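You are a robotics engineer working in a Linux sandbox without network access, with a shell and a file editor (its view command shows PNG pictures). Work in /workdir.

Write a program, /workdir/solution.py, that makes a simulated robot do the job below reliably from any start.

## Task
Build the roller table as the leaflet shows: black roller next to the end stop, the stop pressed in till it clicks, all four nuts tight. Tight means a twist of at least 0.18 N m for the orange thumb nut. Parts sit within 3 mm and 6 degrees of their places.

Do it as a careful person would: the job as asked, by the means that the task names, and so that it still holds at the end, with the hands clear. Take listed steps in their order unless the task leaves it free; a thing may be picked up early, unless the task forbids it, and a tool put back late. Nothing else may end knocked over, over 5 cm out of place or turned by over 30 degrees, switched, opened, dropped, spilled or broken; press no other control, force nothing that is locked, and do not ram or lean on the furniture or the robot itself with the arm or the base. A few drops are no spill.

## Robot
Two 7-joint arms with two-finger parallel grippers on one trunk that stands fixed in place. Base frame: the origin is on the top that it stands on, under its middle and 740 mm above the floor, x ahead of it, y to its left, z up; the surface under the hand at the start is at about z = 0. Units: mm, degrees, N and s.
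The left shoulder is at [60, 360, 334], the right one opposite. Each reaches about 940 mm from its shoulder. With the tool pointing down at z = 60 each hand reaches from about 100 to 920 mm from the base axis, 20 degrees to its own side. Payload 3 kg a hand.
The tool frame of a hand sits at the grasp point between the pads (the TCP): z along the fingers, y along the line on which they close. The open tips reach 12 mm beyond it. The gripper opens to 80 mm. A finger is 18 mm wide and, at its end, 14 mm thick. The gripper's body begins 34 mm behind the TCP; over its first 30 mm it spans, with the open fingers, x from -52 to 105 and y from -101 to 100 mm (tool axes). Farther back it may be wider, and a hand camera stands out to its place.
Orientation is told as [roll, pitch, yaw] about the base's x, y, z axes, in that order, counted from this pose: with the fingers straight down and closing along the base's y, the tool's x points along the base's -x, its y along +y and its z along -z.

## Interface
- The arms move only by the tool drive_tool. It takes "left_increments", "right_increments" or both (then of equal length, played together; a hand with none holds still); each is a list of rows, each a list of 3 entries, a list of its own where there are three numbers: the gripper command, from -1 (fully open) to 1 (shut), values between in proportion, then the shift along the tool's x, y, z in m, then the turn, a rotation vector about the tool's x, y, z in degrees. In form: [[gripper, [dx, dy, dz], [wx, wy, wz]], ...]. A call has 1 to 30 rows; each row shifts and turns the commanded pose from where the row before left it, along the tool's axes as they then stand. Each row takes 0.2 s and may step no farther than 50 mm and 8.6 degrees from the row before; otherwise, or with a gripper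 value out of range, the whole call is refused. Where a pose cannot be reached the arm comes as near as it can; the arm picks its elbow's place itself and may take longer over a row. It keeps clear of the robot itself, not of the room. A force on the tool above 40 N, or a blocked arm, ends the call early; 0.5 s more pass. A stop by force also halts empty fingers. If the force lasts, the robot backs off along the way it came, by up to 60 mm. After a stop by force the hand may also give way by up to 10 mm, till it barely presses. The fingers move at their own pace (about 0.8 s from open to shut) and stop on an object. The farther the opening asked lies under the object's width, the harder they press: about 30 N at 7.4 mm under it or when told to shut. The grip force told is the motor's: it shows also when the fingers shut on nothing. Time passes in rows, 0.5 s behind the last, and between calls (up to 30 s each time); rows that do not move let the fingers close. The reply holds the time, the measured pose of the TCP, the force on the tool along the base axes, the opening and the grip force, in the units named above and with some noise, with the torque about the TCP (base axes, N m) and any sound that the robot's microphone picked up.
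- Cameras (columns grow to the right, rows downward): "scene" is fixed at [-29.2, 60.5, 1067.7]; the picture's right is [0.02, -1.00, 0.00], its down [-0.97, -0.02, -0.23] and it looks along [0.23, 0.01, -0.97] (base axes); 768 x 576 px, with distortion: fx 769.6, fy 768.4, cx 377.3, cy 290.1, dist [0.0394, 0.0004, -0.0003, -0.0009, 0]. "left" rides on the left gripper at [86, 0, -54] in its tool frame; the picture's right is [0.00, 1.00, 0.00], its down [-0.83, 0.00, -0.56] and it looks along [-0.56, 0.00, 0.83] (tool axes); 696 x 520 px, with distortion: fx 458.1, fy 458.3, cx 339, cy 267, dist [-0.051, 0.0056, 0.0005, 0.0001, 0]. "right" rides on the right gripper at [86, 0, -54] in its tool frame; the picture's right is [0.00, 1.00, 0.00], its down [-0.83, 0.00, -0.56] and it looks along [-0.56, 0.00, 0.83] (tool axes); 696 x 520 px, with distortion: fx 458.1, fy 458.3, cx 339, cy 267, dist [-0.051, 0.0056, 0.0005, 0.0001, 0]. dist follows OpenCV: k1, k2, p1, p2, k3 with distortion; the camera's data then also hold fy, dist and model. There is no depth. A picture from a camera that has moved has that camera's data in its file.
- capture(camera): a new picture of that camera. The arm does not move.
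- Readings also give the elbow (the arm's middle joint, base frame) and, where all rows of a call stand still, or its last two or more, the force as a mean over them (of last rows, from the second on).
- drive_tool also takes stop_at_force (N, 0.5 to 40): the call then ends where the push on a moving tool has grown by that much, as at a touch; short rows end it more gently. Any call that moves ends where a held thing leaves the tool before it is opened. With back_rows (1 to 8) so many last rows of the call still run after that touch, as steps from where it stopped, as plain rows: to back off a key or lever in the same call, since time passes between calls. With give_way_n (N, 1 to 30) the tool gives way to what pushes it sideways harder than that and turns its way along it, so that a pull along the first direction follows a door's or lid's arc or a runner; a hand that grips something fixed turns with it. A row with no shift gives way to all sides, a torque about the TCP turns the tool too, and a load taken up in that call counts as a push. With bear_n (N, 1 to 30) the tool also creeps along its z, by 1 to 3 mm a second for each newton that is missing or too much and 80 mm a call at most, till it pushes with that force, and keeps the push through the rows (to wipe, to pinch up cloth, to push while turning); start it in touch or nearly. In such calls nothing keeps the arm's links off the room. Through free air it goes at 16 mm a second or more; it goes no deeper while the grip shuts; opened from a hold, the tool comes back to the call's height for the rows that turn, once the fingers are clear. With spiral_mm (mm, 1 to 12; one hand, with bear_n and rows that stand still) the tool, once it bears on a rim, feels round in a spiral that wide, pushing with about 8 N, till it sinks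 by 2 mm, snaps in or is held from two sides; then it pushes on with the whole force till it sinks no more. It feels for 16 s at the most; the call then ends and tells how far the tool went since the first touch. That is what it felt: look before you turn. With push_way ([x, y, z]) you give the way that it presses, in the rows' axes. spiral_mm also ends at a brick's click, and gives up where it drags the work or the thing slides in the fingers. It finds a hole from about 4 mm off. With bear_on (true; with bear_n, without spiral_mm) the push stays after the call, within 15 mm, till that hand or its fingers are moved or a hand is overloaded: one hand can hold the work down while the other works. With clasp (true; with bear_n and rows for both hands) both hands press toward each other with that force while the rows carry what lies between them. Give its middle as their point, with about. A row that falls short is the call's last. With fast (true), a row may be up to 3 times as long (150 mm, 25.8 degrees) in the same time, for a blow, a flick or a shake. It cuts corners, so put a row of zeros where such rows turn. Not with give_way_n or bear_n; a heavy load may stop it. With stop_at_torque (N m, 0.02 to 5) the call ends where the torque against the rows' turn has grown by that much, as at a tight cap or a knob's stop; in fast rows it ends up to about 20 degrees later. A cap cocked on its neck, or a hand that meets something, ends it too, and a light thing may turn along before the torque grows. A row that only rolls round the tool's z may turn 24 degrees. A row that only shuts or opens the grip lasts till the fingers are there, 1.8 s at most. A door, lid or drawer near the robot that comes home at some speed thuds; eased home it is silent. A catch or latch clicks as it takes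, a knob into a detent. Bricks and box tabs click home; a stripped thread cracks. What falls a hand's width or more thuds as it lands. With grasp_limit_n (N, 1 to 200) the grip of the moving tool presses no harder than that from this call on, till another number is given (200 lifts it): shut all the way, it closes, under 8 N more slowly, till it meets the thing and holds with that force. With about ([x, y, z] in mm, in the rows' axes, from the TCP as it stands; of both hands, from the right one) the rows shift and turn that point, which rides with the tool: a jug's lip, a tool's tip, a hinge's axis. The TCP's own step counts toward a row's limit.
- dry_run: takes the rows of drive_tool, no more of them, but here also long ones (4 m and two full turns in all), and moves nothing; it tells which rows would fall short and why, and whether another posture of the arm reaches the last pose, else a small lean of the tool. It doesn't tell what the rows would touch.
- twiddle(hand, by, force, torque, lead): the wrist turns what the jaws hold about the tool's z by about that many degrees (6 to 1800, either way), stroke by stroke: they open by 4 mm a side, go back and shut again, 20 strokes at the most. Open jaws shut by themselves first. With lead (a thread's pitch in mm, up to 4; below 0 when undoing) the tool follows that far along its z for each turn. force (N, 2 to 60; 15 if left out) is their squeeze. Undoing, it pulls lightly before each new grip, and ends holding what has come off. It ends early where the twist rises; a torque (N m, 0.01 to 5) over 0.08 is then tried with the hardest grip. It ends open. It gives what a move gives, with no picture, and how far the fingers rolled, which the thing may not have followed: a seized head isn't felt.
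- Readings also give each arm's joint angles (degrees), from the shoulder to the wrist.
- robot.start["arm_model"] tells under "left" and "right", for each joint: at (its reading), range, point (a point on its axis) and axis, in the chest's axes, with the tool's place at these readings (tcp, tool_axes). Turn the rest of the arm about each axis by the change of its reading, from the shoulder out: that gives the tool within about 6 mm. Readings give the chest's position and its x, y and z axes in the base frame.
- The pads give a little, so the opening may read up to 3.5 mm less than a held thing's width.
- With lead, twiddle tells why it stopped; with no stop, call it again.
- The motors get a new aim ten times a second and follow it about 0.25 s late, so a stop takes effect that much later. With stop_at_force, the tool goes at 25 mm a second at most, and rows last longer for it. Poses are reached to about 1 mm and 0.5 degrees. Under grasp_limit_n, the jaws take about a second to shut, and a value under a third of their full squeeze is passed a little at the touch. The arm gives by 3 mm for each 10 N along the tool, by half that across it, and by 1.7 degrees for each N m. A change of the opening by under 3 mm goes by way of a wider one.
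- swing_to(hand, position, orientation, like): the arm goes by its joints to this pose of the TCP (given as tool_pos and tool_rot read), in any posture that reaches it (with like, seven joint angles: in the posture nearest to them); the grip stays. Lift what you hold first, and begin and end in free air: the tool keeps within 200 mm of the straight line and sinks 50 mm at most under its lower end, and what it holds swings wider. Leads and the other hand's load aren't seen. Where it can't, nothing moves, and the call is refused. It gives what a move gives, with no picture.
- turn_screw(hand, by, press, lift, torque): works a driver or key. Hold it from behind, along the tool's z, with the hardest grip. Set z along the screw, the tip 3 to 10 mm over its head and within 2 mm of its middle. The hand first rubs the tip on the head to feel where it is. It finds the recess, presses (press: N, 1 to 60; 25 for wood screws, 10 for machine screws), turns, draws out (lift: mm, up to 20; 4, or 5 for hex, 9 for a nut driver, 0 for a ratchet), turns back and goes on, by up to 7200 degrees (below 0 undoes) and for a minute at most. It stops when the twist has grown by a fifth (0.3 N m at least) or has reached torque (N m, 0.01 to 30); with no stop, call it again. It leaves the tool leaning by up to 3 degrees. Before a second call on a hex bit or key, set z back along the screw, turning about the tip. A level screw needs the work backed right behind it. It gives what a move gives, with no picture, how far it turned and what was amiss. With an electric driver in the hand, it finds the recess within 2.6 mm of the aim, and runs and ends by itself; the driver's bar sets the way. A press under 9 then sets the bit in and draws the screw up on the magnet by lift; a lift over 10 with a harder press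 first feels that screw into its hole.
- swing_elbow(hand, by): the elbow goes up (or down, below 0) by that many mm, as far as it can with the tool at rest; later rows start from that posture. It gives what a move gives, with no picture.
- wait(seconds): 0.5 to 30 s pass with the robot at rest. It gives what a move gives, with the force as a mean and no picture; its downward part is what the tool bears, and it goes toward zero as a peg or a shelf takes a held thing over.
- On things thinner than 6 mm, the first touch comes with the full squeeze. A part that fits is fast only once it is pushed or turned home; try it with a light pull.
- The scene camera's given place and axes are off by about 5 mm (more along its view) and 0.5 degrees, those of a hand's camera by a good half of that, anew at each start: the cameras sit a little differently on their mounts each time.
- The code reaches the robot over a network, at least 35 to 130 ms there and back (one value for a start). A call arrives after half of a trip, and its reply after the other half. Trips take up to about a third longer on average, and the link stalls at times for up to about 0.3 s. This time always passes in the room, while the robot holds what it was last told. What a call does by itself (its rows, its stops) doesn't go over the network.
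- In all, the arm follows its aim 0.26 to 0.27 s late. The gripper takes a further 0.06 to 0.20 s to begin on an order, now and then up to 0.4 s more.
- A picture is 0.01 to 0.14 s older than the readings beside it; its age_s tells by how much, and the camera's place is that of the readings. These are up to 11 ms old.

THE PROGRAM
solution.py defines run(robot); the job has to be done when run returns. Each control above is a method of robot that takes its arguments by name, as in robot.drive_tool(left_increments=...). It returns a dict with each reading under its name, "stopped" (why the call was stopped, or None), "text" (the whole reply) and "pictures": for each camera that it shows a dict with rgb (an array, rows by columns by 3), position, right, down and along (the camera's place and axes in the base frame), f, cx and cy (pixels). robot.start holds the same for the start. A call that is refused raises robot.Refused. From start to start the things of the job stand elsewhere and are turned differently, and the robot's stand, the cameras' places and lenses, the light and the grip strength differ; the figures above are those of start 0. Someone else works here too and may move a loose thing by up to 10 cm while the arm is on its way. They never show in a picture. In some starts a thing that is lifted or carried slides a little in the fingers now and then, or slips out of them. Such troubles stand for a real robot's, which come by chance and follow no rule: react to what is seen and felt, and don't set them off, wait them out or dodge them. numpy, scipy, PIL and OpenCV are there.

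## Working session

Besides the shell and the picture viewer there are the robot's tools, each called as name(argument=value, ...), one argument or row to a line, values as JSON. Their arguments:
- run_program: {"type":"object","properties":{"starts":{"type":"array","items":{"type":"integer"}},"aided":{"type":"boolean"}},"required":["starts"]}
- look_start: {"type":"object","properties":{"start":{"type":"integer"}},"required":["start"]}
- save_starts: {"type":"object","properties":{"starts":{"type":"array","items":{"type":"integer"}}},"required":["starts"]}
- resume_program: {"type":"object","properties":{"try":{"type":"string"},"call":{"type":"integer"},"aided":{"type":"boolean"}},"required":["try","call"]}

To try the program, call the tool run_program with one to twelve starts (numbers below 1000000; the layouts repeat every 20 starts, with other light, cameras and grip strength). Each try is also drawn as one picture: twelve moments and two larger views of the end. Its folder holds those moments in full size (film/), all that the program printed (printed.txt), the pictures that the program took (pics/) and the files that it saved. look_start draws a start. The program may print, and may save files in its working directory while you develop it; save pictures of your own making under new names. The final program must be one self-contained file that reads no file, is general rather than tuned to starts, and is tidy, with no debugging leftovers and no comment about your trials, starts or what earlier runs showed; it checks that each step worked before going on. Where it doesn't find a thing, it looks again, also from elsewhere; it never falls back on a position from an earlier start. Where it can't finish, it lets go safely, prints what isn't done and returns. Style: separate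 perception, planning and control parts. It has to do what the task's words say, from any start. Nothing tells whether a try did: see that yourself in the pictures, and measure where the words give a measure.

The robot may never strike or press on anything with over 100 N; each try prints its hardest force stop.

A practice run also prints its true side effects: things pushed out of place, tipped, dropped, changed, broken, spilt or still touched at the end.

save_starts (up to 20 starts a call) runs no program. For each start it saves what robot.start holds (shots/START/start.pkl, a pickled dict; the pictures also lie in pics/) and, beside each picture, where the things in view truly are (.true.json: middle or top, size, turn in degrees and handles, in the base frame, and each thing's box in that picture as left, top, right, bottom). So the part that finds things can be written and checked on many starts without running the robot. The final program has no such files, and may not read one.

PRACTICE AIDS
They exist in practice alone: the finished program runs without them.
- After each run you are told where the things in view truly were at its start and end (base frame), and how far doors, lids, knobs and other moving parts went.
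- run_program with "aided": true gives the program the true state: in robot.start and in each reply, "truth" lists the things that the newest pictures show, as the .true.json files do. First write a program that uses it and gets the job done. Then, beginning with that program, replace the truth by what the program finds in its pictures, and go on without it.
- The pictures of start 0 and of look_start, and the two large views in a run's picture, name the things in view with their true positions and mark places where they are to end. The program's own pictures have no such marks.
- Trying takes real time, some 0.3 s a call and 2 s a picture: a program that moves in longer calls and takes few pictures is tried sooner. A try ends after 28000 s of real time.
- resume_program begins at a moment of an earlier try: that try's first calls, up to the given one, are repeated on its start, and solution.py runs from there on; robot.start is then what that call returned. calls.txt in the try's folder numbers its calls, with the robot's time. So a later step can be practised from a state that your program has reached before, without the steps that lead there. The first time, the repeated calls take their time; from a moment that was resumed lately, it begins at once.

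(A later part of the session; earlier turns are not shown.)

```bash
cd /workdir; cat src/p5_control.py; cat mkdev.sh dev_tail.py x7.py lg.sh sm3.py dv.py
```

```text
# ======================================================================================
# Control
# ======================================================================================

class Mishap(Exception):
    """A step went wrong in a way that a fresh look may mend."""


class Link:
    """The robot, its latest readings and what it has heard."""

    def __init__(self, robot):
        self.robot, self.readings, self.sounds = robot, robot.start, set()

    def call(self, name, **arguments):
        try:
            self.readings = getattr(self.robot, name)(**arguments)
        except self.robot.Refused as refusal:
            raise Mishap(f"the robot refused a move: {refusal}") from refusal
        for line in re.findall("heard:.*", self.readings["text"]):
            self.sounds.update(re.findall(r"\w+", line))
        return self.readings

    def heard(self, sound):
        """Tells whether a sound has come since it was last asked for."""
        came = sound in self.sounds
        self.sounds.discard(sound)
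        return came


class Arm:
    """One arm with its gripper and camera."""

    def __init__(self, link, side):
        self.link, self.side = link, side
        self.linkage, self.camera = Linkage(link.readings, side), Camera()
        self.opening = 80.0     # asked of the fingers
        self.load = None        # the held part, in the tool's axes
        self.aim = self.tool    # the commanded pose, which the joints reach only in small jumps

    def reading(self, name):
        return np.array(self.link.readings[f"{self.side}_{name}"], float)

    @property
    def tool(self):
        rotation = Rotation.from_euler("xyz", self.reading("tool_rot"), degrees=True).as_matrix()
        return pose(self.reading("tool_pos"), rotation @ DOWN)

    @property
    def gap(self):
        return float(self.reading("finger_gap"))

    @property
    def carried(self):
        """The held part in the base's axes."""
        return Thing(self.load.shape, self.tool @ self.load.place)

    @property
    def twist(self):
        """The torque with which the tool turns what it holds about its z."""
        return -self.reading("ft_torque") @ self.tool[:3, 2]

    def outline(self, opening=0.0):
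        """Points on the hand and its load, in the tool's axes."""
        load = [self.load.points] if self.load else []
        return np.vstack([PALM, finger_points(max(self.gap, opening)), *load])

    def grips(self, shape):
        """Tells whether the fingers are as far apart as a good grip on the shape has them."""
        return shape.width - 3.5 < self.gap < shape.width + 1.2

    def look(self):
        picture = self.link.robot.capture(camera=self.side)["pictures"][self.side]
        return View(picture, self.camera, self.tool, self.gap)

    def row(self, change=(0, 0, 0, 0, 0, 0)):
        return [1 - self.opening / 40, [float(v) / 1000 for v in change[:3]], [float(v) for v in change[3:]]]

    def rows_through(self, poses, step=45.0, angle=8.4):
        stops = [self.aim]
        for goal in poses:
            stops += between(stops[-1], goal, step, angle)
        return [self.row(change_between(a, b)) for a, b in zip(stops, stops[1:])]

    def rolls(self, angle, step):
        count = int(np.ceil(abs(angle) / step))
        return [self.row((0, 0, 0, 0, 0, angle / count)) for _ in range(count)]

    def drive(self, rows, **options):
        """Plays rows; tells whether they ran to their end."""
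        for first in range(0, len(rows), 30):
            batch = rows[first:first + 30]
            stopped = self.link.call("drive_tool", **{f"{self.side}_increments": batch}, **options)["stopped"]
            for _, shift, rotation in batch:
                self.aim = nudged(self.aim, np.r_[1000 * np.array(shift), rotation])
            error = change_between(self.aim, self.tool)
            self.aim = self.tool if stopped or "bear_n" in options or norm(error) > 2 else nudged(self.aim, 0.35 * error)
            if stopped:
                return False
        return True

    def follow(self, poses, step=45.0, **options):
        """Goes through poses in free air."""
        arrived = self.drive(self.rows_through(poses, step) + [self.row()], **options)
        if arrived and norm(change_between(self.tool, poses[-1])) > 2.5:
            arrived = self.drive(self.rows_through(poses[-1:], step) + [self.row()], **options)
        if self.load and self.gap < 4:
            lost, self.load = self.load, None
            raise Mishap(f"the {lost.shape.name} slipped out of the fingers")
        if norm(change_between(self.tool, poses[-1])) > (6 if arrived else 2.5):
            raise Mishap(f"the {self.side} hand was stopped on its way")

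    def can_follow(self, poses):
        """Asks the robot whether the arm gets through these poses clear of itself."""
        stops = [self.aim, *poses]
        rows = [self.row(change_between(a, b)) for a, b in zip(stops, stops[1:])]
        try:
            return f"{self.side} hand would fall short" not in self.link.robot.dry_run(**{f"{self.side}_increments": rows})
        except self.link.robot.Refused:
            return False

    def lower(self, start, depth, step, force):
        """Goes straight down from a pose close by till it is pushed back; tells whether that happened."""
        return not self.drive(self.rows_through([start, raised(start, -depth)], step), stop_at_force=force)

    def bear(self, force, rows=None, **options):
        """Pushes straight down with a force, standing still or through some rows."""
        self.drive(rows or [self.row()] * 5, bear_n=force, push_way=(-self.tool[2, :3]).tolist(), **options)

    def set_fingers(self, opening):
        self.opening = opening
        self.drive([self.row()])

    def let_go(self, opening):
        self.load = None
        self.set_fingers(opening)

    def take_posture(self, joints):
        """Turns the joints to other angles for the same pose of the tool, unless the robot refuses."""
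        with contextlib.suppress(Mishap):
            self.link.call("swing_to", hand=self.side, position=self.reading("tool_pos").tolist(),
                           orientation=self.reading("tool_rot").tolist(), like=joints.tolist())
        self.aim = self.tool
#!/bin/bash
cat src/p*.py dev_tail.py $1 > solution.py; python -m pyflakes solution.py 2>/dev/null | head; python -c "import solution"


# ---- development log (not part of the final program)
import pickle as _pk, time as _tm
np.set_printoptions(precision=2, suppress=True, linewidth=200)
_N = [0]; _META = []; _B = []; _print = print
def print(*a):
    with open("log.txt", "a") as f: _print(*a, file=f)
    import sys
    if sys._getframe(1).f_code.co_name in ("build", "run", "finish", "report"): _print(*a)
def _r(a, n=1): return np.round(np.asarray(a, float), n).tolist()
class _Spy:
    def __init__(s, robot): s._r = robot; s.start = robot.start; s.Refused = robot.Refused
    def __getattr__(s, name):
        f = getattr(s._r, name)
        def g(**kw):
            _N[0] += 1
            try: l = f(**kw)
            except s.Refused as e: print(f'#{_N[0]} {name} REFUSED', e); raise
            if name == 'capture': s.truth = l.get('truth'); return l
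            if name == 'dry_run': print(f'#{_N[0]} dry', l['text'][:200]); return l
            h = kw.get('hand') or ('left' if 'left_increments' in kw else 'right' if 'right_increments' in kw else s.h); s.h = h
            extra = [x for x in l['text'].split('\n') if not x.startswith(('left_', 'right_', 'chest', 'clock', 'head pan', 'left joints', 'right joints', 'stops so far', 'stopped in')) and 'joints allow' not in x]
            opt = {k: v for k, v in kw.items() if not k.endswith('increments') and k not in ('hand', 'position', 'orientation', 'like', 'push_way', 'seconds')}
            print(f"#{_N[0]} {l['clock']} {name[:5]} {h[0]}{len(kw.get(h + '_increments', []))}", opt or '', l[h + '_tool_pos'], l[h + '_tool_rot'], 'F', l[h + '_ft_force'], 'T', l[h + '_ft_torque'][2],
                  'gap', l[h + '_finger_gap'], 'q', _r(np.array(l[h + '_joint angles'])[[2, 3, 6]], 0), (l['stopped'] or '').replace('stopped in ', '').replace(' hand', '').replace('the force on the tool changed by as much as was asked', 'touch').split(';')[0][:90], extra or '')
            return l
        return g
_look = Arm.look
def _look2(self):
    v = _look(self); sc = _B[0].scene
    _META.append(dict(n=_N[0], side=self.side, tool=v.tool, gap=self.gap, mount=self.camera.mount, grey=self.camera.grey, truth=getattr(self.link.robot, 'truth', None),
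                      load=self.load and (self.load.shape.name, self.load.place), things=[(t.shape.name, t.place) for t in sc.things()], built=len(sc.built)))
    _pk.dump(_META, open('meta.pkl', 'wb')); print(f'#{_N[0]} look'); return v
Arm.look = _look2
_fit = fit
def fit(shape, guess, views, spread, others=()):
    import sys
    r = _fit(shape, guess, views, spread, others); who = sys._getframe(1).f_code.co_name
    if who in ('track_frame', 'refit', 'check_seat'): print('   fit', who, shape.name, _r(change_between(guess, r.place), 2), round(r.support, 2), r.count)
    return r
_fih = find_in_hand
def find_in_hand(view, load):
    p = _fih(view, load); r = _fit(load.shape, view.tool @ p, [view], (.1, .1, .1, 0, .1, 0))
    print('   fit find_in_hand', load.shape.name, _r(change_between(load.place, p), 2), round(r.score, 2), r.count); return p
_fs = find_stray
def find_stray(shape, seed, *a):
    p = _fs(shape, seed, *a); print('   stray', shape.name, _r(seed[:3, 3], 0), '->', p and (_r(p.middle), _r(p.place[2, :3], 2), round(yaw_of(p.place))), len(a[0])); return p
def _wrap(cls, name, after=None):
    f = getattr(cls, name)
    def g(self, *a, **k):
        if after is None: print('==', name, *[x.shape.name for x in a if isinstance(x, Seat)])
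        r = f(self, *a, **k)
        if after: after(self, r, *a)
        return r
    setattr(cls, name, g)
for _n in ('build_in', 'recover', 'relay', 'tighten', 'insert', 'put_down', 'press_in', 'inspect', 'topple'): _wrap(Builder, _n)
def _scene(b, *a): print('   scene', *[t.shape.name[:3] + ':%d,%d,%d/%d' % (*np.rint(t.middle), round(yaw_of(t.place))) for t in b.scene.things()[3:] if t not in b.scene.built], [_r(change_between(CAMERA_MOUNT, a.camera.mount), 2) for a in b.arms.values()])
_wrap(Builder, 'survey', _scene); _wrap(Builder, 'search', _scene)
_wrap(Builder, 'first_workable', lambda b, t, ts, *a: print('   plan', t and (ts.index(t), t.side, round(float(t.cost), 1), _r(t.part.middle, 0), _r(t.grip[:3, 3]), _r(Rotation.from_matrix(t.grip[:3, :3] @ DOWN).as_euler('xyz', degrees=True), 0), _r(t.seat[:3, 3], 0), round(np.degrees(np.arccos(min(1, t.seat[2, 2])))), (t.hold.shape.width, t.hold.tips), _r(Rotation.from_matrix(t.grasp[:3, :3] @ DOWN).as_euler('xyz', degrees=True), 0)), len(ts)))
_wrap(Builder, 'height_over', lambda b, r, *a: print('   height', round(r, 2)))
_wrap(Builder, 'straddle', lambda b, r, *a: print('   straddle', r[0].side, r[2]))
_init = Builder.__init__
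def _init2(self, robot): _init(self, _Spy(robot)); _B.append(self)
Builder.__init__ = _init2

# ---- practice harness: lets parts fall tumbling while they are carried
import os as _os
_START = int(_os.getcwd().split('start')[-1]) if 'start' in _os.getcwd() else 0
DROP = {STOP: 1, BLACK: 0, SILVER: 0, RAIL: 1, NUT: 1}; SKIP = (BLACK, SILVER); SKIP_TIGHTEN = True
_follow = Arm.follow; _S = dict(armed=False, rng=np.random.default_rng(_START), done=set())
def _follow2(self, poses, step=45.0, **o):
    if self.load and _S['armed'] and len(poses) > 5 and (self.load.shape is not NUT or _B[0].transfer.seat[2, 3] > 50 or _S['rng'].random() < .3):
        _S['armed'] = False; rng = _S['rng']; pl = _B[0].planner
        k = int(np.clip(rng.uniform(0.1, 0.7) * len(poses), 1, len(poses) - 2)); _follow(self, poses[:k], step)
        for _ in range(60):
            t = raised(self.aim, rng.uniform(0, 60)) @ spin(X, rng.choice((-1, 1)) * rng.uniform(35, 65)); up = raised(self.aim, (t - self.aim)[2, 3])
            if pl.room(t, self.outline()) > 8 and self.linkage.slack(self.linkage.solve(t)) > 3 and self.can_follow([up, t]): break
        else: t = up = self.aim
        _follow(self, [up, t]); w = self.load.shape.width; self.set_fingers(w + 14); self.drive(self.rows_through([raised(t, 30), raised(up, 30)])); self.set_fingers(0)
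        print('DROP', self.load.shape.name, _r(t[:3, 3], 0)); _print('DROP', self.load.shape.name, _r(t[:3, 3], 0))
        poses = [self.aim]
    return _follow(self, poses, step, **o)
Arm.follow = _follow2
_bi = Builder.build_in
def _bi2(self, seat):
    if seat.shape in SKIP:
        seat.part = Thing(seat.shape, self.scene.frame.place @ seat.place); seat.fast = True; return
    if id(seat) not in _S['done']:
        _S['done'].add(id(seat)); _S['armed'] = _S['rng'].random() < DROP[seat.shape]
    _bi(self, seat)
    if seat.shape is NUT and SKIP_TIGHTEN: seat.fast = True
Builder.build_in = _bi2
def run(robot):
    b = Builder(robot); b.survey(); b.survey = lambda: None
    for _ in range(4):
        try: b.build(); break
        except Mishap as m:
            seat = b.scene.next_seat(); print('SKIP', seat.shape.name, m)
            if seat.shape is RAIL: break
            seat.part = Thing(seat.shape, b.scene.frame.place @ seat.place); seat.fast = True
            try: b.free_hands()
            except Mishap: pass
    b.finish(); print('end')
TRIES = 4
#!/bin/bash
# lg.sh run from_call to_call
awk -v a=$2 -v b=$3 '/^#[0-9]+/{n=substr($1,2)+0} n>=a && n<=b' runs/$1/log.txt | sed -e "s/, /,/g; s/{'stop_at_force': \([0-9]*\)}/f\1/; s/ drive / /; s/\.0\([],]\)/\1/g; s/changed by//; s/find_in_hand/hand/; s/track_frame frame/frame/; s/ roller//; s/ (left)//; s/ (right)//" | cut -c1-${4:-200}
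"""short story of a run with drops"""
import sys,re
for d in sys.argv[1:]:
    print('#####',d); line=''; n=0
    for l in open(f'runs/{d}/log.txt'):
        l=l.rstrip(); m=re.match(r'#(\d+)',l)
        if m: n=m.group(1)
        z=lambda s:s.replace(', ',',').replace('.0,',',').replace('.0]',']').replace(' roller','')
        if l.startswith('== build_in'):
            k=l[12:]
            if not line or 'done' in st or 'SKIP' in line: print(line); line=f'{n} {k[:6]}:'
            st=''
        elif l.startswith('   fit check_seat'): st='done'
        elif l.startswith('   plan') and 'None' not in l:
            t=eval(l[8:l.rindex(')')+1]); line+=z(f' {t[1][0].upper()}{t[8]}c{t[2]:.0f}{t[9]}').replace('(','<').replace(')','>')
        elif l.startswith('   plan None') and not l.endswith(' 0'): line+=' (none workable)'
        elif l.startswith('   stray'): line+=z(f' [{n} stray '+l.split('->')[1].strip()+']')
        elif l.startswith('== topple'): line+=' topple'
        elif l.startswith('== insert'): line+=' INS'
        elif l.startswith('== press_in'): line+=' PRESS'
        elif l.startswith('DROP'): line+=f' DROP'
        elif re.match('[a-zA-Z]',l) and not ('slipped' in l and line.endswith('DROP')): line+=f' !{n} '+l.split(': ')[-1].replace('the ','')
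    print(line)
"""dev helpers: load the parts as one module, and make views from saved shots"""
import glob,pickle,sys
import numpy as np
np.set_printoptions(precision=2,suppress=True,linewidth=200)
src=''.join(open(f).read() for f in sorted(glob.glob('/workdir/src/p*.py')))
open('/tmp/sol_dev.py','w').write(src); sys.path.insert(0,'/tmp')
from sol_dev import *
from sm import montage
def views(path,cams=None):
    S=pickle.load(open(path,'rb')); cams=cams or {'left':Camera(),'right':Camera()}; V=[]
    for s in S:
        v=View(s['pic'],cams[s['hand']],pose(*s['pose']),s['gap']); v.rgb=s['pic']['rgb']; v.tag=s['tag']; v.hand=s['hand']; v.truth=s.get('truth'); V.append(v)
    return V,cams
def draw(v,things,others=(),scale=1.5,crop=False):
    im=cv2.resize(np.clip(v.image,0,255).astype(np.uint8),None,fx=scale,fy=scale,interpolation=cv2.INTER_CUBIC); A=[]
    for t in things:
        P,_=t.shape.outline(apply(inv(t.place),v.place[:3,3])); P=apply(t.place,P); P=P[v.shows(P,[o for o in others if o is not t])]
        for p in (v.project(P)+0.5)*scale-0.5:
            x,y=np.round(p).astype(int); im[y:y+1+(scale<3),x:x+1+(scale<3)]=(0,255,255); A.append((x,y))
    if crop and A:
        a=np.maximum(np.min(A,0)-25,0);b=np.max(A,0)+25; im=im[a[1]:b[1],a[0]:b[0]]
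    return im
import json,os
from PIL import Image
SH={s.name:s for s in (FRAME,STOP,RAIL,NUT,BLACK,SILVER,LEAFLET)}; SH['post']=FOOT
def metas(run):
    M=pickle.load(open(f'/workdir/runs/{run}/meta.pkl','rb')); F=sorted((f for f in glob.glob(f'/workdir/runs/{run}/pics/*.png') if '/000_' not in f),key=lambda f:int(os.path.basename(f).split('_')[0]))
    for m,f in zip(M,F): m['file']=f[:-4]
    return M
def rview(run,m):
    if isinstance(m,int): m=[x for x in metas(run) if x['n']>=m][0]
    f=m['file']
    pic=json.load(open(f+'.json')); pic['rgb']=np.array(Image.open(f+'.png').convert('RGB'))
    c=Camera(); c.mount=m['mount']; c.grey=m['grey']; v=View(pic,c,m['tool'],m['gap']); v.m=m; v.rgb=pic['rgb']
    v.things=[Thing(SH[n],p) for n,p in m['things'] if n!='post']; v.frame=next((t for t in v.things if t.shape is FRAME),None)
    v.load=m['load'] and Thing(SH[m['load'][0]],m['load'][1]); v.carried=v.load and Thing(v.load.shape,v.tool@v.load.place)
    return v
def save(ims,path,cols=2):
    h=max(i.shape[0] for i in ims); w=max(i.shape[1] for i in ims); rows=-(-len(ims)//cols); o=np.zeros((rows*h,cols*w,3),np.uint8)
    for k,i in enumerate(ims): o[k//cols*h:k//cols*h+i.shape[0],k%cols*w:k%cols*w+i.shape[1]]=i
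    Image.fromarray(o).save(path)
def builder(run,n):
    """a Builder with the scene as it was at a look"""
    v=rview(run,n); s=int(run.split('start')[1])%20
    class R: start=pickle.load(open(f'/workdir/shots/{s}/start.pkl','rb'))
    b=Builder(R); sc=b.scene; T=v.things; sc.frame=T[0]; sc.leaflet=T[1]; k=v.m['built']
    for seat,t in zip(sc.seats,T[2:2+k]): seat.part=t; seat.fast=True
    sc.loose=T[2+k:]; return b,v
```

```bash
cd /workdir; cat src/p3_see.py
```

```text
# ======================================================================================
# Perception
# ======================================================================================

CAMERA_TILT = 34.2
CAMERA_MOUNT = pose((86, 0, -54), turn(Y, -CAMERA_TILT) @ turn(Z, 90))

# Each paint under white light: hue, leeway of the hue, least and greatest saturation.  Hue and
# saturation are the angle and length of (log red/green, log blue/green).
PAINTS = {
    "green": (-108, 24, 0.35, 9),
    "pink": (14, 25, 0.45, 9),
    "purple": (65, 25, 0.27, 9),
    "orange": (-56, 22, 0.58, 9),
    "wood": (-58, 28, 0.17, 0.8),
    "silver": (0, 180, 0, 0.24),
    "black": (0, 180, 0, 0.5),
}
BRIGHT, DARK = 130, 58      # every picture is scaled to the first; black paint stays under the second


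@dataclass(eq=False)
class Thing:
    shape: Shape
    place: np.ndarray
    astray: bool = False    # it has fallen or was moved, and may lie in any way

    @property
    def middle(self):
        return self.place[:3, 3]

    @property
    def level(self):
        return bool(self.place[2, 2] > np.cos(np.radians(4)))

    @property
    def points(self):
        return apply(self.place, np.vstack([self.shape.edges[::3, 0], self.shape.skin[:, 0]]))


@dataclass(eq=False)
class Seat:
    """A part's place in the frame, and how far the work on it has come."""
    shape: Shape
    place: np.ndarray       # in the frame's axes
    part: Thing = None
    fast: bool = False      # lying home, clicked in or tight
    mishaps: int = 0
    hand: tuple = None      # the side, and the tool's pose in the frame's axes, that put the part in


@dataclass
class Fit:
    place: np.ndarray
    support: float      # share of the edge points that should show and do
    count: int          # edge points that should show
    score: float        # how closely and how clearly they show
    firmness: np.ndarray  # turns a change of the pose into the misfit that it would cause


class Camera:
    """What is known of one hand camera: how it sits on the tool, and what grey looks like to it."""

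    def __init__(self):
        self.mount = CAMERA_MOUNT
        self.grey = None


class View:
    """One picture with the pose of the tool that took it."""

    def __init__(self, picture, camera, tool, gap):
        self.camera, self.tool = camera, tool
        self.focal = np.array([picture["f"], picture.get("fy", picture["f"])])
        self.centre = np.array([picture["cx"], picture["cy"]])
        self.lens = np.array(picture.get("dist", np.zeros(5)), float)
        image = cv2.GaussianBlur(np.asarray(picture["rgb"], np.float32), (0, 0), 0.7)
        if camera.grey is None:
            camera.grey = np.median(image[::4, ::4].reshape(-1, 3), axis=0)
        image /= np.float32(camera.grey)
        self.image = image * np.float32(BRIGHT / np.percentile(image[::4, ::4].mean(2), 70))
        self.size = np.array(image.shape[1::-1])
        self.fingers = np.array([np.sort([np.array(low) * (1, s, 1), np.array(high) * (1, s, 1)], axis=0)
                                 for s in (-1, 1) for low, high in (
                                     ((-10, gap / 2, -14), (10, gap / 2 + 15, 12.5)),
                                     ((-12, gap / 2 + 7, -60), (12, gap / 2 + 32, -3)))])

    @property
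    def place(self):
        return self.tool @ self.camera.mount

    def project(self, points):
        seen = apply(inv(self.place), points)
        x, y = (seen[:, :2] / np.maximum(seen[:, 2:], 1)).T
        k1, k2, p1, p2, k3 = self.lens
        r = np.minimum(x * x + y * y, 2)
        gain = 1 + r * (k1 + r * (k2 + r * k3))
        bent = np.c_[x * gain + 2 * p1 * x * y + p2 * (r + 2 * x * x),
                     y * gain + 2 * p2 * x * y + p1 * (r + 2 * y * y)]
        return bent * self.focal + self.centre

    def ground(self, pixels, height):
        """Where the sights through these pixels meet the level plane at that height."""
        flat = (np.array(pixels, float).reshape(-1, 1, 2) - self.centre) / self.focal
        flat = cv2.undistortPoints(flat, np.eye(3), self.lens).reshape(-1, 2)
        ways = np.c_[flat, np.ones(len(flat))] @ self.place[:3, :3].T
        eye = self.place[:3, 3]
        return eye + ways * ((height - eye[2]) / np.minimum(ways[:, 2:], -0.05))

    def shows(self, points, others=(), grow=1.0):
        """Tells for each point whether it is in the picture and not behind a finger or a thing."""
        pixels, eye = self.project(points), self.place[:3, 3]
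        shown = (pixels > 5).all(1) & (pixels < self.size - 6).all(1)
        shown &= (points - eye) @ self.place[:3, 2] > 20
        shown &= ~sights_blocked(self.camera.mount[:3, 3], apply(inv(self.tool), points), self.fingers, 1.0)
        for thing in others:
            back = inv(thing.place)
            shown[shown] &= ~thing.shape.hides(apply(back, eye), apply(back, points[shown]), grow)
        return shown

    def colours(self, pixels):
        pixels = np.float32(pixels)
        return cv2.remap(self.image, pixels[..., 0], pixels[..., 1], cv2.INTER_CUBIC,
                         borderMode=cv2.BORDER_REPLICATE)


def has_paint(colours, paint, vivid=1.0):
    red, green, blue = np.moveaxis(np.log(np.maximum(colours, 0) + 3), -1, 0)
    hue, leeway, least, most = PAINTS[paint]
    chroma = (red - green + 1j * (blue - green)) * np.exp(-1j * np.radians(hue))
    good = (np.abs(np.angle(chroma, deg=True)) <= leeway) & (least * vivid <= abs(chroma)) & (abs(chroma) < most)
    if paint == "black":
        return good & (colours.mean(-1) < DARK)
    return good & (colours.max(-1) > (DARK if paint == "silver" else 20))


def paint_share(thing, view, others=(), vivid=1.0):
    """The share of the thing's visible skin that has its paint; None if too little shows."""
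    points = apply(thing.place, thing.shape.skin[:, 0])
    normals = thing.shape.skin[:, 1] @ thing.place[:3, :3].T
    shown = ((unit(view.place[:3, 3] - points) * normals).sum(1) > 0.4) & view.shows(points, others)
    if shown.sum() < 3:
        return None
    return has_paint(view.colours(view.project(points[shown])[None]), thing.shape.paint, vivid).mean()


class EdgeScan:
    """The picture's edges across the outline that a thing would have at a guessed pose."""

    def __init__(self, shape, place, view, others, spread, extra):
        points, tangents = shape.outline(apply(inv(place), view.place[:3, 3]))
        shown = view.shows(apply(place, points), others)
        points, tangents = points[shown], tangents[shown]
        pixels = view.project(apply(place, points))
        along = view.project(apply(place, points + 0.1 * tangents)) - pixels
        long_enough = norm(along, axis=1) > 0.02
        self.points, self.pixels, along = points[long_enough], pixels[long_enough], unit(along[long_enough])
        self.view, self.place, self.across = view, place, np.c_[-along[:, 1], along[:, 0]]
        self.slopes = np.stack([self.moved(nudged(place, 0.01 * d)) / 0.01 for d in np.eye(6)], axis=1)
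        reach = min(60, np.ceil((np.abs(self.slopes) @ spread).max(initial=0) + extra))
        self.offsets = np.arange(-reach - 1, reach + 1.1, 0.5)
        self.peaks = self.fine = np.zeros((0, len(self.offsets)))
        if len(self.points):
            line = self.pixels[:, None] + self.offsets[:, None] * self.across[:, None]
            profile = sum(view.colours(line + k * along[:, None]) for k in (-2, 0, 2)) / 3
            steep = norm(np.gradient(profile, axis=1), axis=2) * 2
            steep *= np.sqrt(120 / (np.abs(profile).mean(2) + 20))
            before, after = np.roll(steep, 1, axis=1), np.roll(steep, -1, axis=1)
            peak = (steep >= before) & (steep > after)
            peak[:, :2] = peak[:, -2:] = False
            self.peaks = np.where(peak, steep ** 2 / (steep ** 2 + 5.0 ** 2), 0)
            self.fine = self.offsets + 0.25 * (before - after) / np.minimum(before - 2 * steep + after, -1e-6)
            self.steep = np.where(peak, steep, 0)

    def moved(self, place):
        """How far each outline point moves across its edge if the thing is at that pose."""
        return ((self.view.project(apply(place, self.points)) - self.pixels) * self.across).sum(1)

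    def votes(self, changes, blur):
        """How much edge lies under the outline after each of these changes of pose."""
        if not len(self.points):
            return np.zeros(len(changes))
        steps = np.arange(-int(2 * blur), int(2 * blur) + 1)
        near = ndimage.grey_dilation(self.peaks, structure=-(steps[None] / (2.0 * blur)) ** 2)
        near = np.maximum(near, 0)
        near[:, [0, -1]] = 0
        column = np.rint(2 * (changes @ self.slopes.T - self.offsets[0])).astype(int)
        return near[np.arange(len(near)), np.clip(column, 0, near.shape[1] - 1)].sum(1)

    def matches(self, width):
        """Offset and weight of the edge that best belongs to each outline point."""
        if not len(self.points):
            return np.zeros(0), np.zeros(0)
        rows = np.arange(len(self.points))
        best = (np.sqrt(self.steep) * np.exp(-0.5 * (self.offsets / width) ** 2)).argmax(1)
        offsets = self.fine[rows, best]
        return offsets, self.peaks[rows, best] / (1 + (offsets / (0.5 * width)) ** 2)


def coarse_fit(shape, guess, views, spread, others=(), least=8):
    """The pose on a grid round the guess whose outline meets the most edges, and their share."""
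    scans = [EdgeScan(shape, guess, view, others, spread, 3) for view in views]
    slopes = np.vstack([scan.slopes for scan in scans])
    if len(slopes) < least:
        return guess, 0.0
    travel = np.percentile(np.abs(slopes), 85, axis=0) * spread
    blur = 1.5
    while np.prod(2 * np.rint(travel / blur) + 1) > 3000:
        blur *= 1.2
    grids = [np.linspace(-s, s, 2 * int(n) + 1) if n else [0] for s, n in zip(spread, np.rint(travel / blur))]
    changes = np.array(list(itertools.product(*grids)))
    share = sum(scan.votes(changes, blur) for scan in scans) / len(slopes)
    best = np.argmax(share - 0.02 * ((changes / np.maximum(spread, 1e-6)) ** 2).sum(1))
    return nudged(guess, changes[best]), share[best]


def fit(shape, guess, views, spread, others=()):
    """Lays the shape's outline on the pictures' edges.

    spread tells how far the thing may be from the guess, along and about its own axes.
    """
    spread = np.array(spread, float)
    place, _ = coarse_fit(shape, guess, views, spread, others)
    trust = np.diag(0.6 / np.maximum(spread, 1e-4))
    for width in (2.5, 1.8, 1.3, 1.3):
        scans = [EdgeScan(shape, place, view, others, 0 * spread, 2 * width) for view in views]
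        offsets, weights = np.hstack([scan.matches(width) for scan in scans])
        root = np.sqrt(weights)
        rows = np.vstack([np.vstack([scan.slopes for scan in scans]) * root[:, None], trust])
        wanted = np.r_[offsets * root, trust @ change_between(place, guess)]
        place = nudged(place, np.linalg.lstsq(rows, wanted, rcond=None)[0])
    count = max(len(weights), 1)
    return Fit(place, np.sum(weights > 0.25) / count, count, weights.sum() / count, np.linalg.cholesky(rows.T @ rows).T)


def best_fit(shape, guesses, views, spread, others=(), least=20):
    """The best fit from several guesses, of which at least so many edge points must show."""
    spread = np.array(spread, float)
    rough = sorted((coarse_fit(shape, guess, views, spread, others, least) for guess in guesses),
                   key=lambda result: -result[1])
    return max((fit(shape, place, views, spread / 2, others) for place, _ in rough[:3]),
               key=lambda result: result.score * (result.count >= least))


def calibrate(camera, views, frame):
    """Works out how the camera sits on the tool from several views of the frame.

    Returns the frame's pose, or None if the views do not agree on it.
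    """
    for spread in ((8, 8, 6, 0.6, 0.6, 1.5), (1.5, 1.5, 1.5, 0.3, 0.3, 0.4)):
        fits = [(view, fit(FRAME, frame, [view], spread)) for view in views]
        seen = [(view.tool, inv(view.place) @ f.place, f.firmness) for view, f in fits if f.support > 0.55]
        if len(seen) < 3:
            return None

        def unpack(values):
            return nudged(CAMERA_MOUNT, values[:6]), at(values[6], values[7], 0, values[8])

        def misfit(values):
            mount, place = unpack(values)
            return np.concatenate([firmness @ change_between(tool @ mount @ relative, place)
                                   for tool, relative, firmness in seen] + [values[:6] / (8, 8, 8, 1, 1, 1)])

        camera.mount, frame = unpack(least_squares(misfit, np.r_[np.zeros(6), frame[:2, 3], yaw_of(frame)]).x)
    return frame if fit(FRAME, frame, views, (0.3, 0.3, 0, 0, 0, 0.1)).support > 0.6 else None


def blobs(view, paint, height, least, most, others=()):
    """Patches of a paint, with an area between least and most and on no known thing, as points on a level plane."""
    pixel_area = ((view.place[2, 3] - height) / view.focal[0]) ** 2
    known, patches = [thing for thing in others if thing.shape.paint == paint or thing.shape is LEAFLET], []
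    for vivid in (1.0, 1.5):
        mask = has_paint(view.image, paint, vivid)
        if known and mask.any():
            mask[mask] = view.shows(view.ground(np.argwhere(mask)[:, ::-1], 0), known, 2.0)
        mask = cv2.morphologyEx(np.uint8(mask), cv2.MORPH_OPEN, np.ones((3, 3)))
        count, labels, stats, _ = cv2.connectedComponentsWithStats(mask)
        patches += [view.ground(np.argwhere(labels == label)[::3, ::-1], height) for label in range(1, count)
                    if least < stats[label, cv2.CC_STAT_AREA] * pixel_area < most]
    return patches


def box_round(points):
    """The pose, x along its length, and the length of the smallest level rectangle round some points."""
    centre, sides, yaw = cv2.minAreaRect(np.float32(points[:, :2]))
    return at(*centre, points[0, 2], yaw + 90 * (sides[0] < sides[1])), max(sides)


def ground_edges(view, height, yaw, cell=2.0):
    """Edge strength across and along the direction yaw, on a grid over a level plane."""
    middle = view.ground([view.centre], height)[0]
    steps = np.arange(-1, 1, cell / (0.85 * norm(view.place[:3, 3] - middle))) * 0.85 * norm(view.place[:3, 3] - middle)
    grid = apply(at(*middle, yaw), np.stack(np.meshgrid(steps, steps, [0]), axis=-1)[:, :, 0])
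    pixels = view.project(grid.reshape(-1, 3)).reshape(*grid.shape[:2], 2)
    flat = view.colours(pixels) * (pixels > 0).all(2, keepdims=True) * (pixels < view.size).all(2, keepdims=True)
    inside = ndimage.minimum_filter(flat.sum(2) > 0, 3)
    across, along = (norm(slope, axis=2) * inside for slope in np.gradient(flat, axis=(0, 1)))
    return grid, [np.maximum(a - b, 0) / (a + 6) for a, b in ((across, along), (along, across))]


def strongest(scores, grid, yaw, apart):
    """The local peaks of a score over a ground grid, as (score, pose)."""
    peaks = np.argwhere((scores == ndimage.maximum_filter(scores, apart)) & (scores > 0.2))
< truncated lines 305-322 >
...across, 3, axis=0), 29, axis=1)
        ends = ndimage.uniform_filter1d(ndimage.maximum_filter1d(along, 3, axis=1), 11, axis=0)
        sides = np.minimum(np.roll(sides, 7, axis=0), np.roll(sides, -7, axis=0))
        ends = np.minimum(np.roll(ends, 17, axis=1), np.roll(ends, -17, axis=1))
        seeds += strongest(np.sqrt(np.maximum(sides * ends, 0)), grid, yaw, 9)
    return distinct(seeds, 14, 40)


def confirmed(shape, result, views, others, support=0.55):
    """Tells whether a fit's edges and the paint inside them bear it out; within clear edges, glare may pale the paint."""
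    vivid = 0.35 if result.support > 0.65 else 1.0
    shares = [paint_share(Thing(shape, result.place), view, others, vivid) for view in views]
    shares = [share for share in shares if share is not None]
    return result.count >= 25 and result.support > support and bool(shares) and np.mean(shares) > 0.5


def level_spread(shape, shift, yaw):
    """The spread of a fit in which a part stays level; a long part's heading is the better known."""
    return shift, shift, 0, 0, 0, yaw * {NUT: 0, RAIL: 0.27}.get(shape, 1)


def find_parts(view, shape, others):
    """All parts of one shape that the view shows in good order on a board, apart from the known other things."""
    if shape in ROLLERS:
        seeds = roller_seeds(view, 19)
    else:
        patches = blobs(view, shape.paint, BOARD_TOP + 1.3 * shape.rest, 150, 2500 if shape is NUT else 12000)
        seeds = [box_round(points)[0] for points in patches]
    found = []
    for seed in seeds:
        seed, known = raised(seed, BOARD_TOP + shape.rest - seed[2, 3]), [*others, *found]
        if view.shows(seed[None, :3, 3], known)[0] and clearance(seed[None, :3, 3], known) > 8:
            guesses = [seed @ spin(Z, yaw) for yaw in range(0, 180, 15 if shape is STOP else 180)]
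            result = best_fit(shape, guesses, [view], level_spread(shape, 8, 8), known)
            if confirmed(shape, result, [view], known) and clearance(result.place[None, :3, 3], known) > 8:
                found.append(Thing(shape, result.place))
    return found


def lookalike(view, place, others):
    """Tells whether a seeming roller is but the leaflet's print, or a known thing that runs the same way."""
    behind, shown = view.ground(view.project(apply(place, np.outer(range(-30, 31, 5), X))), 15), True
    for thing in others:
        if thing.shape in (LEAFLET, FOOT) or abs(thing.place[:3, 0] @ place[:3, 0]) > 0.85:
            shown &= view.shows(behind, [thing], -5 if thing.shape in ROLLERS else 0.9)
    return np.mean(shown) < 0.35


def suspects(view, shape, others):
    """Rough poses, the likeliest first, at which a view from above may show a part that is not yet known."""
    if shape not in ROLLERS:
        patches = blobs(view, shape.paint, 20, 90, 12000, others)
        patches += [np.vstack(patches)] if patches and shape is RAIL else []
        size = {NUT: 28, STOP: 55, RAIL: 245}[shape]
        rated = [(1 - abs(np.log(length / size)), seed) for seed, length in map(box_round, patches)]
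        return distinct([seed for seed in rated if seed[0] > (0.8 if shape is RAIL else 0.3)], 25, 3)
    rated = []
    for height in (19, 50):
        for seed in roller_seeds(view, height):
            result = fit(shape, raised(seed, height), [view], (7, 5, 14, 0, 20, 6))
            if not lookalike(view, result.place, others):
                rated.append((result.score * (paint_share(Thing(shape, result.place), view) or 0), result.place))
    return distinct([seed for seed in rated if seed[0] > 0.25], 25, 2)


# The rolls, pitches and yaws in which a fallen part is looked for, and the leeway round each of them.
TUMBLES = {NUT: ([0], range(10, 180, 20), range(0, 360, 24), (12, 12, 0)),
           STOP: (range(0, 180, 30), (-25, 0, 25, 90), range(0, 180, 20), (15, 13, 10)),
           RAIL: (range(0, 180, 30), range(-16, 17, 4), (-4, 0, 4), (15, 2.5, 2.5)),
           **dict.fromkeys(ROLLERS, ([0], range(-48, 49, 16), range(-24, 25, 12), (0, 9, 7)))}


def find_stray(shape, seed, views, others):
    """The part that lies, turned in any way, along the first view's sight to a rough pose; or None.

    The first view helps to measure it only where there are too few others.
    """
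    *angles, swing = TUMBLES[shape]
    eye, views = views[0].place[:3, 3], views[len(views) > 3:]
    sight, seed = (eye - seed[:3, 3]) / (eye[2] - seed[2, 3]), at(*seed[:3, 3], yaw_of(seed))
    turns = [spin(Z, yaw) @ spin(Y, pitch) @ spin(X, roll) for roll, pitch, yaw in itertools.product(*angles)]
    places = [pose((height - seed[2, 3]) * sight) @ seed @ turned for height in range(6, 80, 7) for turned in turns]
    body = np.vstack([apply(place, 0.85 * shape.skin[::2, 0]) for place in places])
    merit = -len(views) * (gaps_from(body, others) < -4).reshape(len(places), -1).mean(1)
    for view in views:
        painted = has_paint(view.colours(view.project(body).reshape(len(places), -1, 2)), shape.paint)
        merit += ((painted - 0.6) * view.shows(body, others).reshape(len(places), -1)).mean(1)
    places, spread = [places[i] for i in np.argsort(-merit)[:160]], np.r_[25 if shape is RAIL else 7, 7, 7, swing]

    def sunk(place):
        return max(0, -1.5 - gaps_from(apply(place, shape.skin[:, 0]), others).min())

    for free, keep, weight in (((1, 1, 1, 0, 0, 0), 50, 0.01), ((0, 0, 0, 1, 1, 1), 30, 0.02), (1 / 3, 8, 0.04)):
        rough = [coarse_fit(shape, place, views, spread * free, others, 40) for place in places]
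        places = [place for place, _ in sorted(rough, key=lambda result: weight * sunk(result[0]) - result[1])[:keep]]
    fits = [fit(shape, fit(shape, place, views, spread / 3, others).place, views, spread / 5, others) for place in places]
    best = max(fits, key=lambda result: (result.score - 0.25 - 0.05 * sunk(result.place)) * result.count)
    if sunk(best.place) > 3 or not confirmed(shape, best, views, others, 0.6):
        return None
    turns = shape.likes if shape.round is None else [spin(shape.round, angle) for angle in range(360)]
    place = max((best.place @ turned for turned in turns), key=lambda place: place[2, 2] - abs(place[2, 1]))
    level = fit(shape, at(*place[:3, 3], yaw_of(place)), views, (1, 1, 1, 0, 0, 0.5), others)
    return Thing(shape, level.place if place[2, 2] > 0.98 and level.score > best.score - 0.03 else place, True)


def find_frame(view, others=()):
    """The frame's pose, searched for round every green patch that could be its socket."""
    fits = [best_fit(FRAME, [at(*points.mean(0)[:2], 0, yaw) @ pose(-SOCKET_X * X) for yaw in range(0, 360, 6)],
                     [view], (12, 14, 0, 0, 0, 3), others, least=150)
            for points in blobs(view, "green", 36, 300, 6000)]
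    fits = [fit(FRAME, f.place, [view], (3, 3, 5, 0, 0, 0.5), others) for f in fits if f.count > 100]
    best = max(fits, key=lambda f: f.support * f.count, default=None)
    return at(*best.place[:2, 3], 0, yaw_of(best.place)) if best and best.support > 0.5 else None


def find_leaflet(views, others, known=None):
    """The leaflet, searched for along the longest straight edges on the table and where it was seen before."""
    seeds = []
    for view, yaw in itertools.product(views, range(-135, -44, 3)):
        grid, (across, _) = ground_edges(view, 4, yaw, 3.0)
        seeds += strongest(ndimage.uniform_filter1d(ndimage.maximum_filter1d(across, 2, axis=0), 70, axis=1),
                           grid, yaw, (7, 70))
    seeds = [seed for seed in seeds if clearance(raised(seed[1], 10)[None, :3, 3], others) > 30]
    guesses = [place @ pose(slide * X) for place in distinct(seeds, 50, 14) for slide in range(-180, 181, 60)]
    places = [best_fit(LEAFLET, guesses, views, (32, 8, 0, 0, 0, 3), others, least=90).place] if guesses else []
    fits = [fit(LEAFLET, place @ pose(columns * COLUMN * X), views, (10, 5, 0, 0, 0, 1.5), others)
            for place in places + ([known.place] if known else []) for columns in range(-2, 3)]
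    best = max(fits, key=lambda result: (result.score - 0.4) * result.count, default=None)
    return Thing(LEAFLET, best.place) if best and best.count > 90 and best.support > 0.5 else known


def gaps_from(points, things):
    """Each point's distance from the table and the things."""
    return np.min([points[:, 2], *(thing.shape.gaps(apply(inv(thing.place), points)) for thing in things)], axis=0)


def clearance(points, things):
    """The least distance of any of the points from any of the things."""
    return min((thing.shape.gaps(apply(inv(thing.place), points)).min() for thing in things), default=np.inf)


def find_in_hand(view, load):
    """The held part's pose in the tool's axes; the farther it seems to have slid, the plainer that must be."""
    shape, guess = load.shape, view.tool @ load.place
    pitch = 0.6 if shape is RAIL else 2.2
    spread = np.array((1.6, 0.6, 1.2, 0, pitch, 0.3))
    starts = [nudged(guess, (x, 0, z, 0, 2 * pitch * k, 0))
              for x in (0, -3, 3) for z in (0, 2, -2, -4, -6) for k in (0, -1, 1, -2, 2)]
    rough = sorted((coarse_fit(shape, start, [view], spread) for start in starts), key=lambda result: -result[1])
    fits = [fit(shape, place, [view], spread / 2) for place, _ in rough[:10]]
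    fits += [fit(shape, guess, [view], spread), fit(shape, guess, [view], spread * (1, 1, 0, 0, 0, 1))]
    best = max(fits, key=lambda f: f.score - 0.03 * norm(change_between(guess, f.place) * (0.5, 0, 1, 0, 1 / pitch, 0)))
    return inv(view.tool) @ best.place if best.support > 0.4 else load.place


class Scene:
    """What stands where, as last seen."""

    def __init__(self, shoulders):
        self.posts = [Thing(STAND, np.eye(4)), *(Thing(FOOT, at(x, y, 0)) for x, y, _ in shoulders)]
        self.frame = self.leaflet = None
        self.seats = [Seat(shape, place) for shape, place in STEPS]
        self.loose = []
        self.fixtures = []      # the boards, and what holds the parts on them
        self.spots = []         # parts as they could be set down

    @property
    def built(self):
        return [seat.part for seat in self.seats if seat.part]

    def next_seat(self):
        return next((seat for seat in self.seats if not (seat.part and seat.fast)), None)

    def things(self, without=None):
        everything = (*self.posts, self.frame, self.leaflet, *self.built, *self.loose)
        return [thing for thing in everything if thing and thing is not without]

    def parts(self, shape):
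        return [part for part in self.loose if part.shape is shape]

    def missing(self):
        """The kinds of part of which fewer are known than the open seats need."""
        needed = [seat.shape for seat in self.seats if not seat.part]
        return [shape for shape in dict.fromkeys(needed) if len(self.parts(shape)) < needed.count(shape)]

    def add_parts(self, view):
        """Notes the parts that a view shows as they were laid out, and what they lie on."""
        for shape in sorted(self.missing(), key=lambda shape: shape in ROLLERS):
            for part in find_parts(view, shape, self.things()):
                self.loose.append(part)
                foot = raised(part.place, -shape.rest)
                if shape is RAIL:
                    self.add_board(foot if foot[0, 1] > 0 else foot @ spin(Z, 180))
                elif shape is not NUT:
                    self.fixtures.append(Thing(POCKET if shape is STOP else CRADLE, foot))
                    self.spots += [Thing(kind, part.place) for kind in ROLLERS if shape in ROLLERS]

    def add_board(self, strip):
        """Notes a board by the strip along its far edge on which a rail lies, and the room there and beyond it."""
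        self.fixtures.append(Thing(BOARD, strip @ pose(-RAIL_ON_BOARD * Y)))
        for line in (strip, strip @ at(0, 75, -BOARD_TOP), strip @ at(0, 150, -BOARD_TOP)):
            self.spots.append(Thing(RAIL, raised(line, RAIL.rest)))
            self.spots += [Thing(NUT, line @ at(x, 0, NUT.rest)) for x in range(-80, 81, 40)]
            self.spots += [Thing(STOP, line @ at(x, 0, STOP.rest, yaw)) for x in (-80, 80) for yaw in (0, 90)]

    def free_spots(self, part):
        """Free places in which a part would lie still, the nearest first."""
        spots = [spot.place for spot in self.spots
                 if spot.shape is part.shape and clearance(spot.points, self.things(part)) > 10]
        return sorted(spots, key=lambda spot: norm(spot[:3, 3] - part.middle))

    def take_stock(self, view):
        """Follows the frame in a view from above, and forgets the parts that are no longer where they were."""
        if not self.track_frame(view):
            place = find_frame(view)
            if place is not None:
                self.move_frame(place)
        seat = self.next_seat()
        if seat.hand and view.shows(Thing(seat.shape, self.frame.place @ seat.place).points, self.posts).all():
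            self.check_seat(seat, view)
        for part in [part for part in self.loose if view.shows(part.points, self.posts).all()]:
            self.refit(part, view, 2)

    def move_frame(self, place):
        shift = place @ inv(self.frame.place)
        for thing in (self.frame, *self.built):
            thing.place = shift @ thing.place

    def track_frame(self, view, *in_front):
        """Follows the frame where it has moved a little; tells whether it was found."""
        for spread, least in (((2.5, 2.5, 0, 0, 0, 0.8), 10), ((8, 8, 0, 0, 0, 3), 30)):
            result = fit(FRAME, self.frame.place, [view], spread, [*self.built, *in_front])
            if result.count >= least and result.support > 0.55:
                self.move_frame(result.place)
                return True
        return False

    def refit(self, part, view, shift):
        """Measures a loose part anew, unless it is hidden; forgets it, and tells so, if it is not there."""
        shape, others = part.shape, self.things(part)
        result = fit(shape, part.place, [view], level_spread(shape, shift, shift) if part.level else (1, 1, 1, 0, 0, 0),
                     others)
        if confirmed(shape, result, [view], others, 0.45 if part.astray else 0.55):
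            part.place = result.place
        elif result.count >= 25:
            self.loose.remove(part)
        return part in self.loose

    def check_seat(self, seat, view):
        """Notes, and tells, whether the view shows a part in the seat."""
        seat.part = None
        others = [self.frame, *self.built]
        for height in (THREAD, 0) if seat.shape is NUT else (0,):
            place = raised(self.frame.place @ seat.place, height)
            result = fit(seat.shape, place, [view], (2.5, 2.5, 0, 0, 0, 0.6 * (seat.shape is RAIL)), others)
            if confirmed(seat.shape, result, [view], others, 0.4) and norm(change_between(place, result.place)) < 3:
                seat.part = Thing(seat.shape, place)
        return seat.part is not None
```

```bash
cd /workdir; ./mkdev.sh; python sm3.py 027_start0 027_start1 | grep -v "^[0-9]* rail"
```

```text
##### 027_start0

28 end st: R<12,5>c2[-0,30,2] INS DROP [49 stray ([239.9,-196.5,18.8],[-0.14,0.98,0.11],-131) 4] R<46,-4.5>c19[-11,43,131] !55 right hand was stopped on its way [65 stray ([240.6,-199,18.9],[-0.13,0.99,0.08],-131) 4] R<46,-4.5>c20[-11,45,131] !69 right hand was stopped on its way [79 stray ([241.2,-199.7,18.8],[-0.14,0.99,0.07],-131) 4] R<46,-4.5>c20[-12,45,130] [100 stray ([406,-99.4,25.1],[-0,-0,1],-180) 5] L<12,5>c0[0,-0,0] INS PRESS !136 end stop does not click !136 SKIP end stop end stop does not click
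255 nut: R<25.5,-7.5>c4[0,25,38] R<25.5,-7.5>c1[0,-0,120] INS DROP [288 stray ([235,-230.6,10.9],[-0.1,-0,-0.99],-166) 4] R<25.5,-2.5>c12[0,-26,-166] [309 stray None 5] R<25.5,-7.5>c6[-0,35,45] L<25.5,-7.5>c0[-0,-0,-120] INS
340 nut: R<25.5,-7.5>c5[0,30,30] DROP [368 stray ([332.9,-151.9,18],[-0,0,1],-34) 5] [376 stray ([315,-245.4,20.5],[1,-0,-0],99) 5] R<25.5,-7.5>c1[0,-0,131] INS
392 nut: R<25.5,-4>c10[0,50,105] DROP [414 stray ([221.5,-214.6,12.2],[-0.11,-0,-0.99],-161) 4] R<25.5,-2.5>c17[4,-26,-133] !418 right hand was stopped on its way [429 stray ([220.4,-213.7,12.4],[0.11,0,-0.99],29) 4] R<25.5,-2.5>c14[2,-26,-137] !433 right hand was stopped on its way [444 stray ([218.7,-212.4,12.2],[0.04,0,-1],119) 4] R<25.5,-7.5>c8[-0,40,-15] R<25.5,-7.5>c1[0,-0,120] INS
472 nut: !472 no nut can be reached !474 no nut can be reached !476 no nut can be reached !478 no nut can be reached !478 SKIP nut no nut can be reached !482 end
##### 027_start1

28 end st: R<12,5>c2[-0,30,0] INS DROP [51 stray ([308.6,-32.8,17.4],[-0.14,0.99,0.01],-93) 5] L<50,-4.5>c1[-0,8,-93] !59 end stop slipped out of fingers [71 stray ([405.1,-96.7,5.2],[-0.01,1,0.02],-180) 5] R<46,-4.5>c6[-0,-25,91] [96 stray ([403.5,-95.3,24.7],[-0,-0,1],0) 5] L<12,5>c0[-0,0,-0] INS PRESS !130 end stop does not click PRESS !144 end stop does not click !144 SKIP end stop end stop does not click
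273 nut: R<25.5,-7.5>c4[0,25,15] R<25.5,-7.5>c1[-0,-0,-150] INS DROP R<25.5,-7.5>c5[0,35,45] L<25.5,-7.5>c0[-0,0,-30] INS
356 nut: R<25.5,-7.5>c5[-0,30,21] R<25.5,-7.5>c1[-0,-0,-150] INS DROP [396 stray ([291.8,-171.3,19.9],[-1,-0,0],123) 5] R<25.5,-4>c4[9,-0,-162] [444 stray ([327.6,-173.2,19.6],[1,-0.01,0.01],138) 5] R<25.5,-4>c10[1,50,-89] [469 stray ([330.7,-172.5,17.3],[0,-0,1],-180) 5] R<25.5,-7.5>c1[-0,-0,-150] INS
485 nut: R<25.5,-7.5>c8[-0,40,-11] !494 nut slipped out of fingers [504 stray ([286,-223.8,15.6],[-0,0,1],19) 4] R<25.5,-7.5>c4[-0,15,4] [549 stray ([328,-178.3,17.5],[-0,0,1],-13) 5] R<25.5,-7.5>c1[-0,-0,-148] INS DROP [573 stray ([292.2,-148,19.4],[1,-0,0.01],155) 5] R<25.5,-4>c10[-9,49,-33] [618 stray ([329.8,-99,17.9],[0,0,1],165) 5] L<25.5,-7.5>c0[-0,0,-30] INS
634 nut: !634 no nut can be reached !666 no nut can be reached !692 no nut can be reached !722 no nut can be reached !722 SKIP nut no nut can be reached !725 end
```

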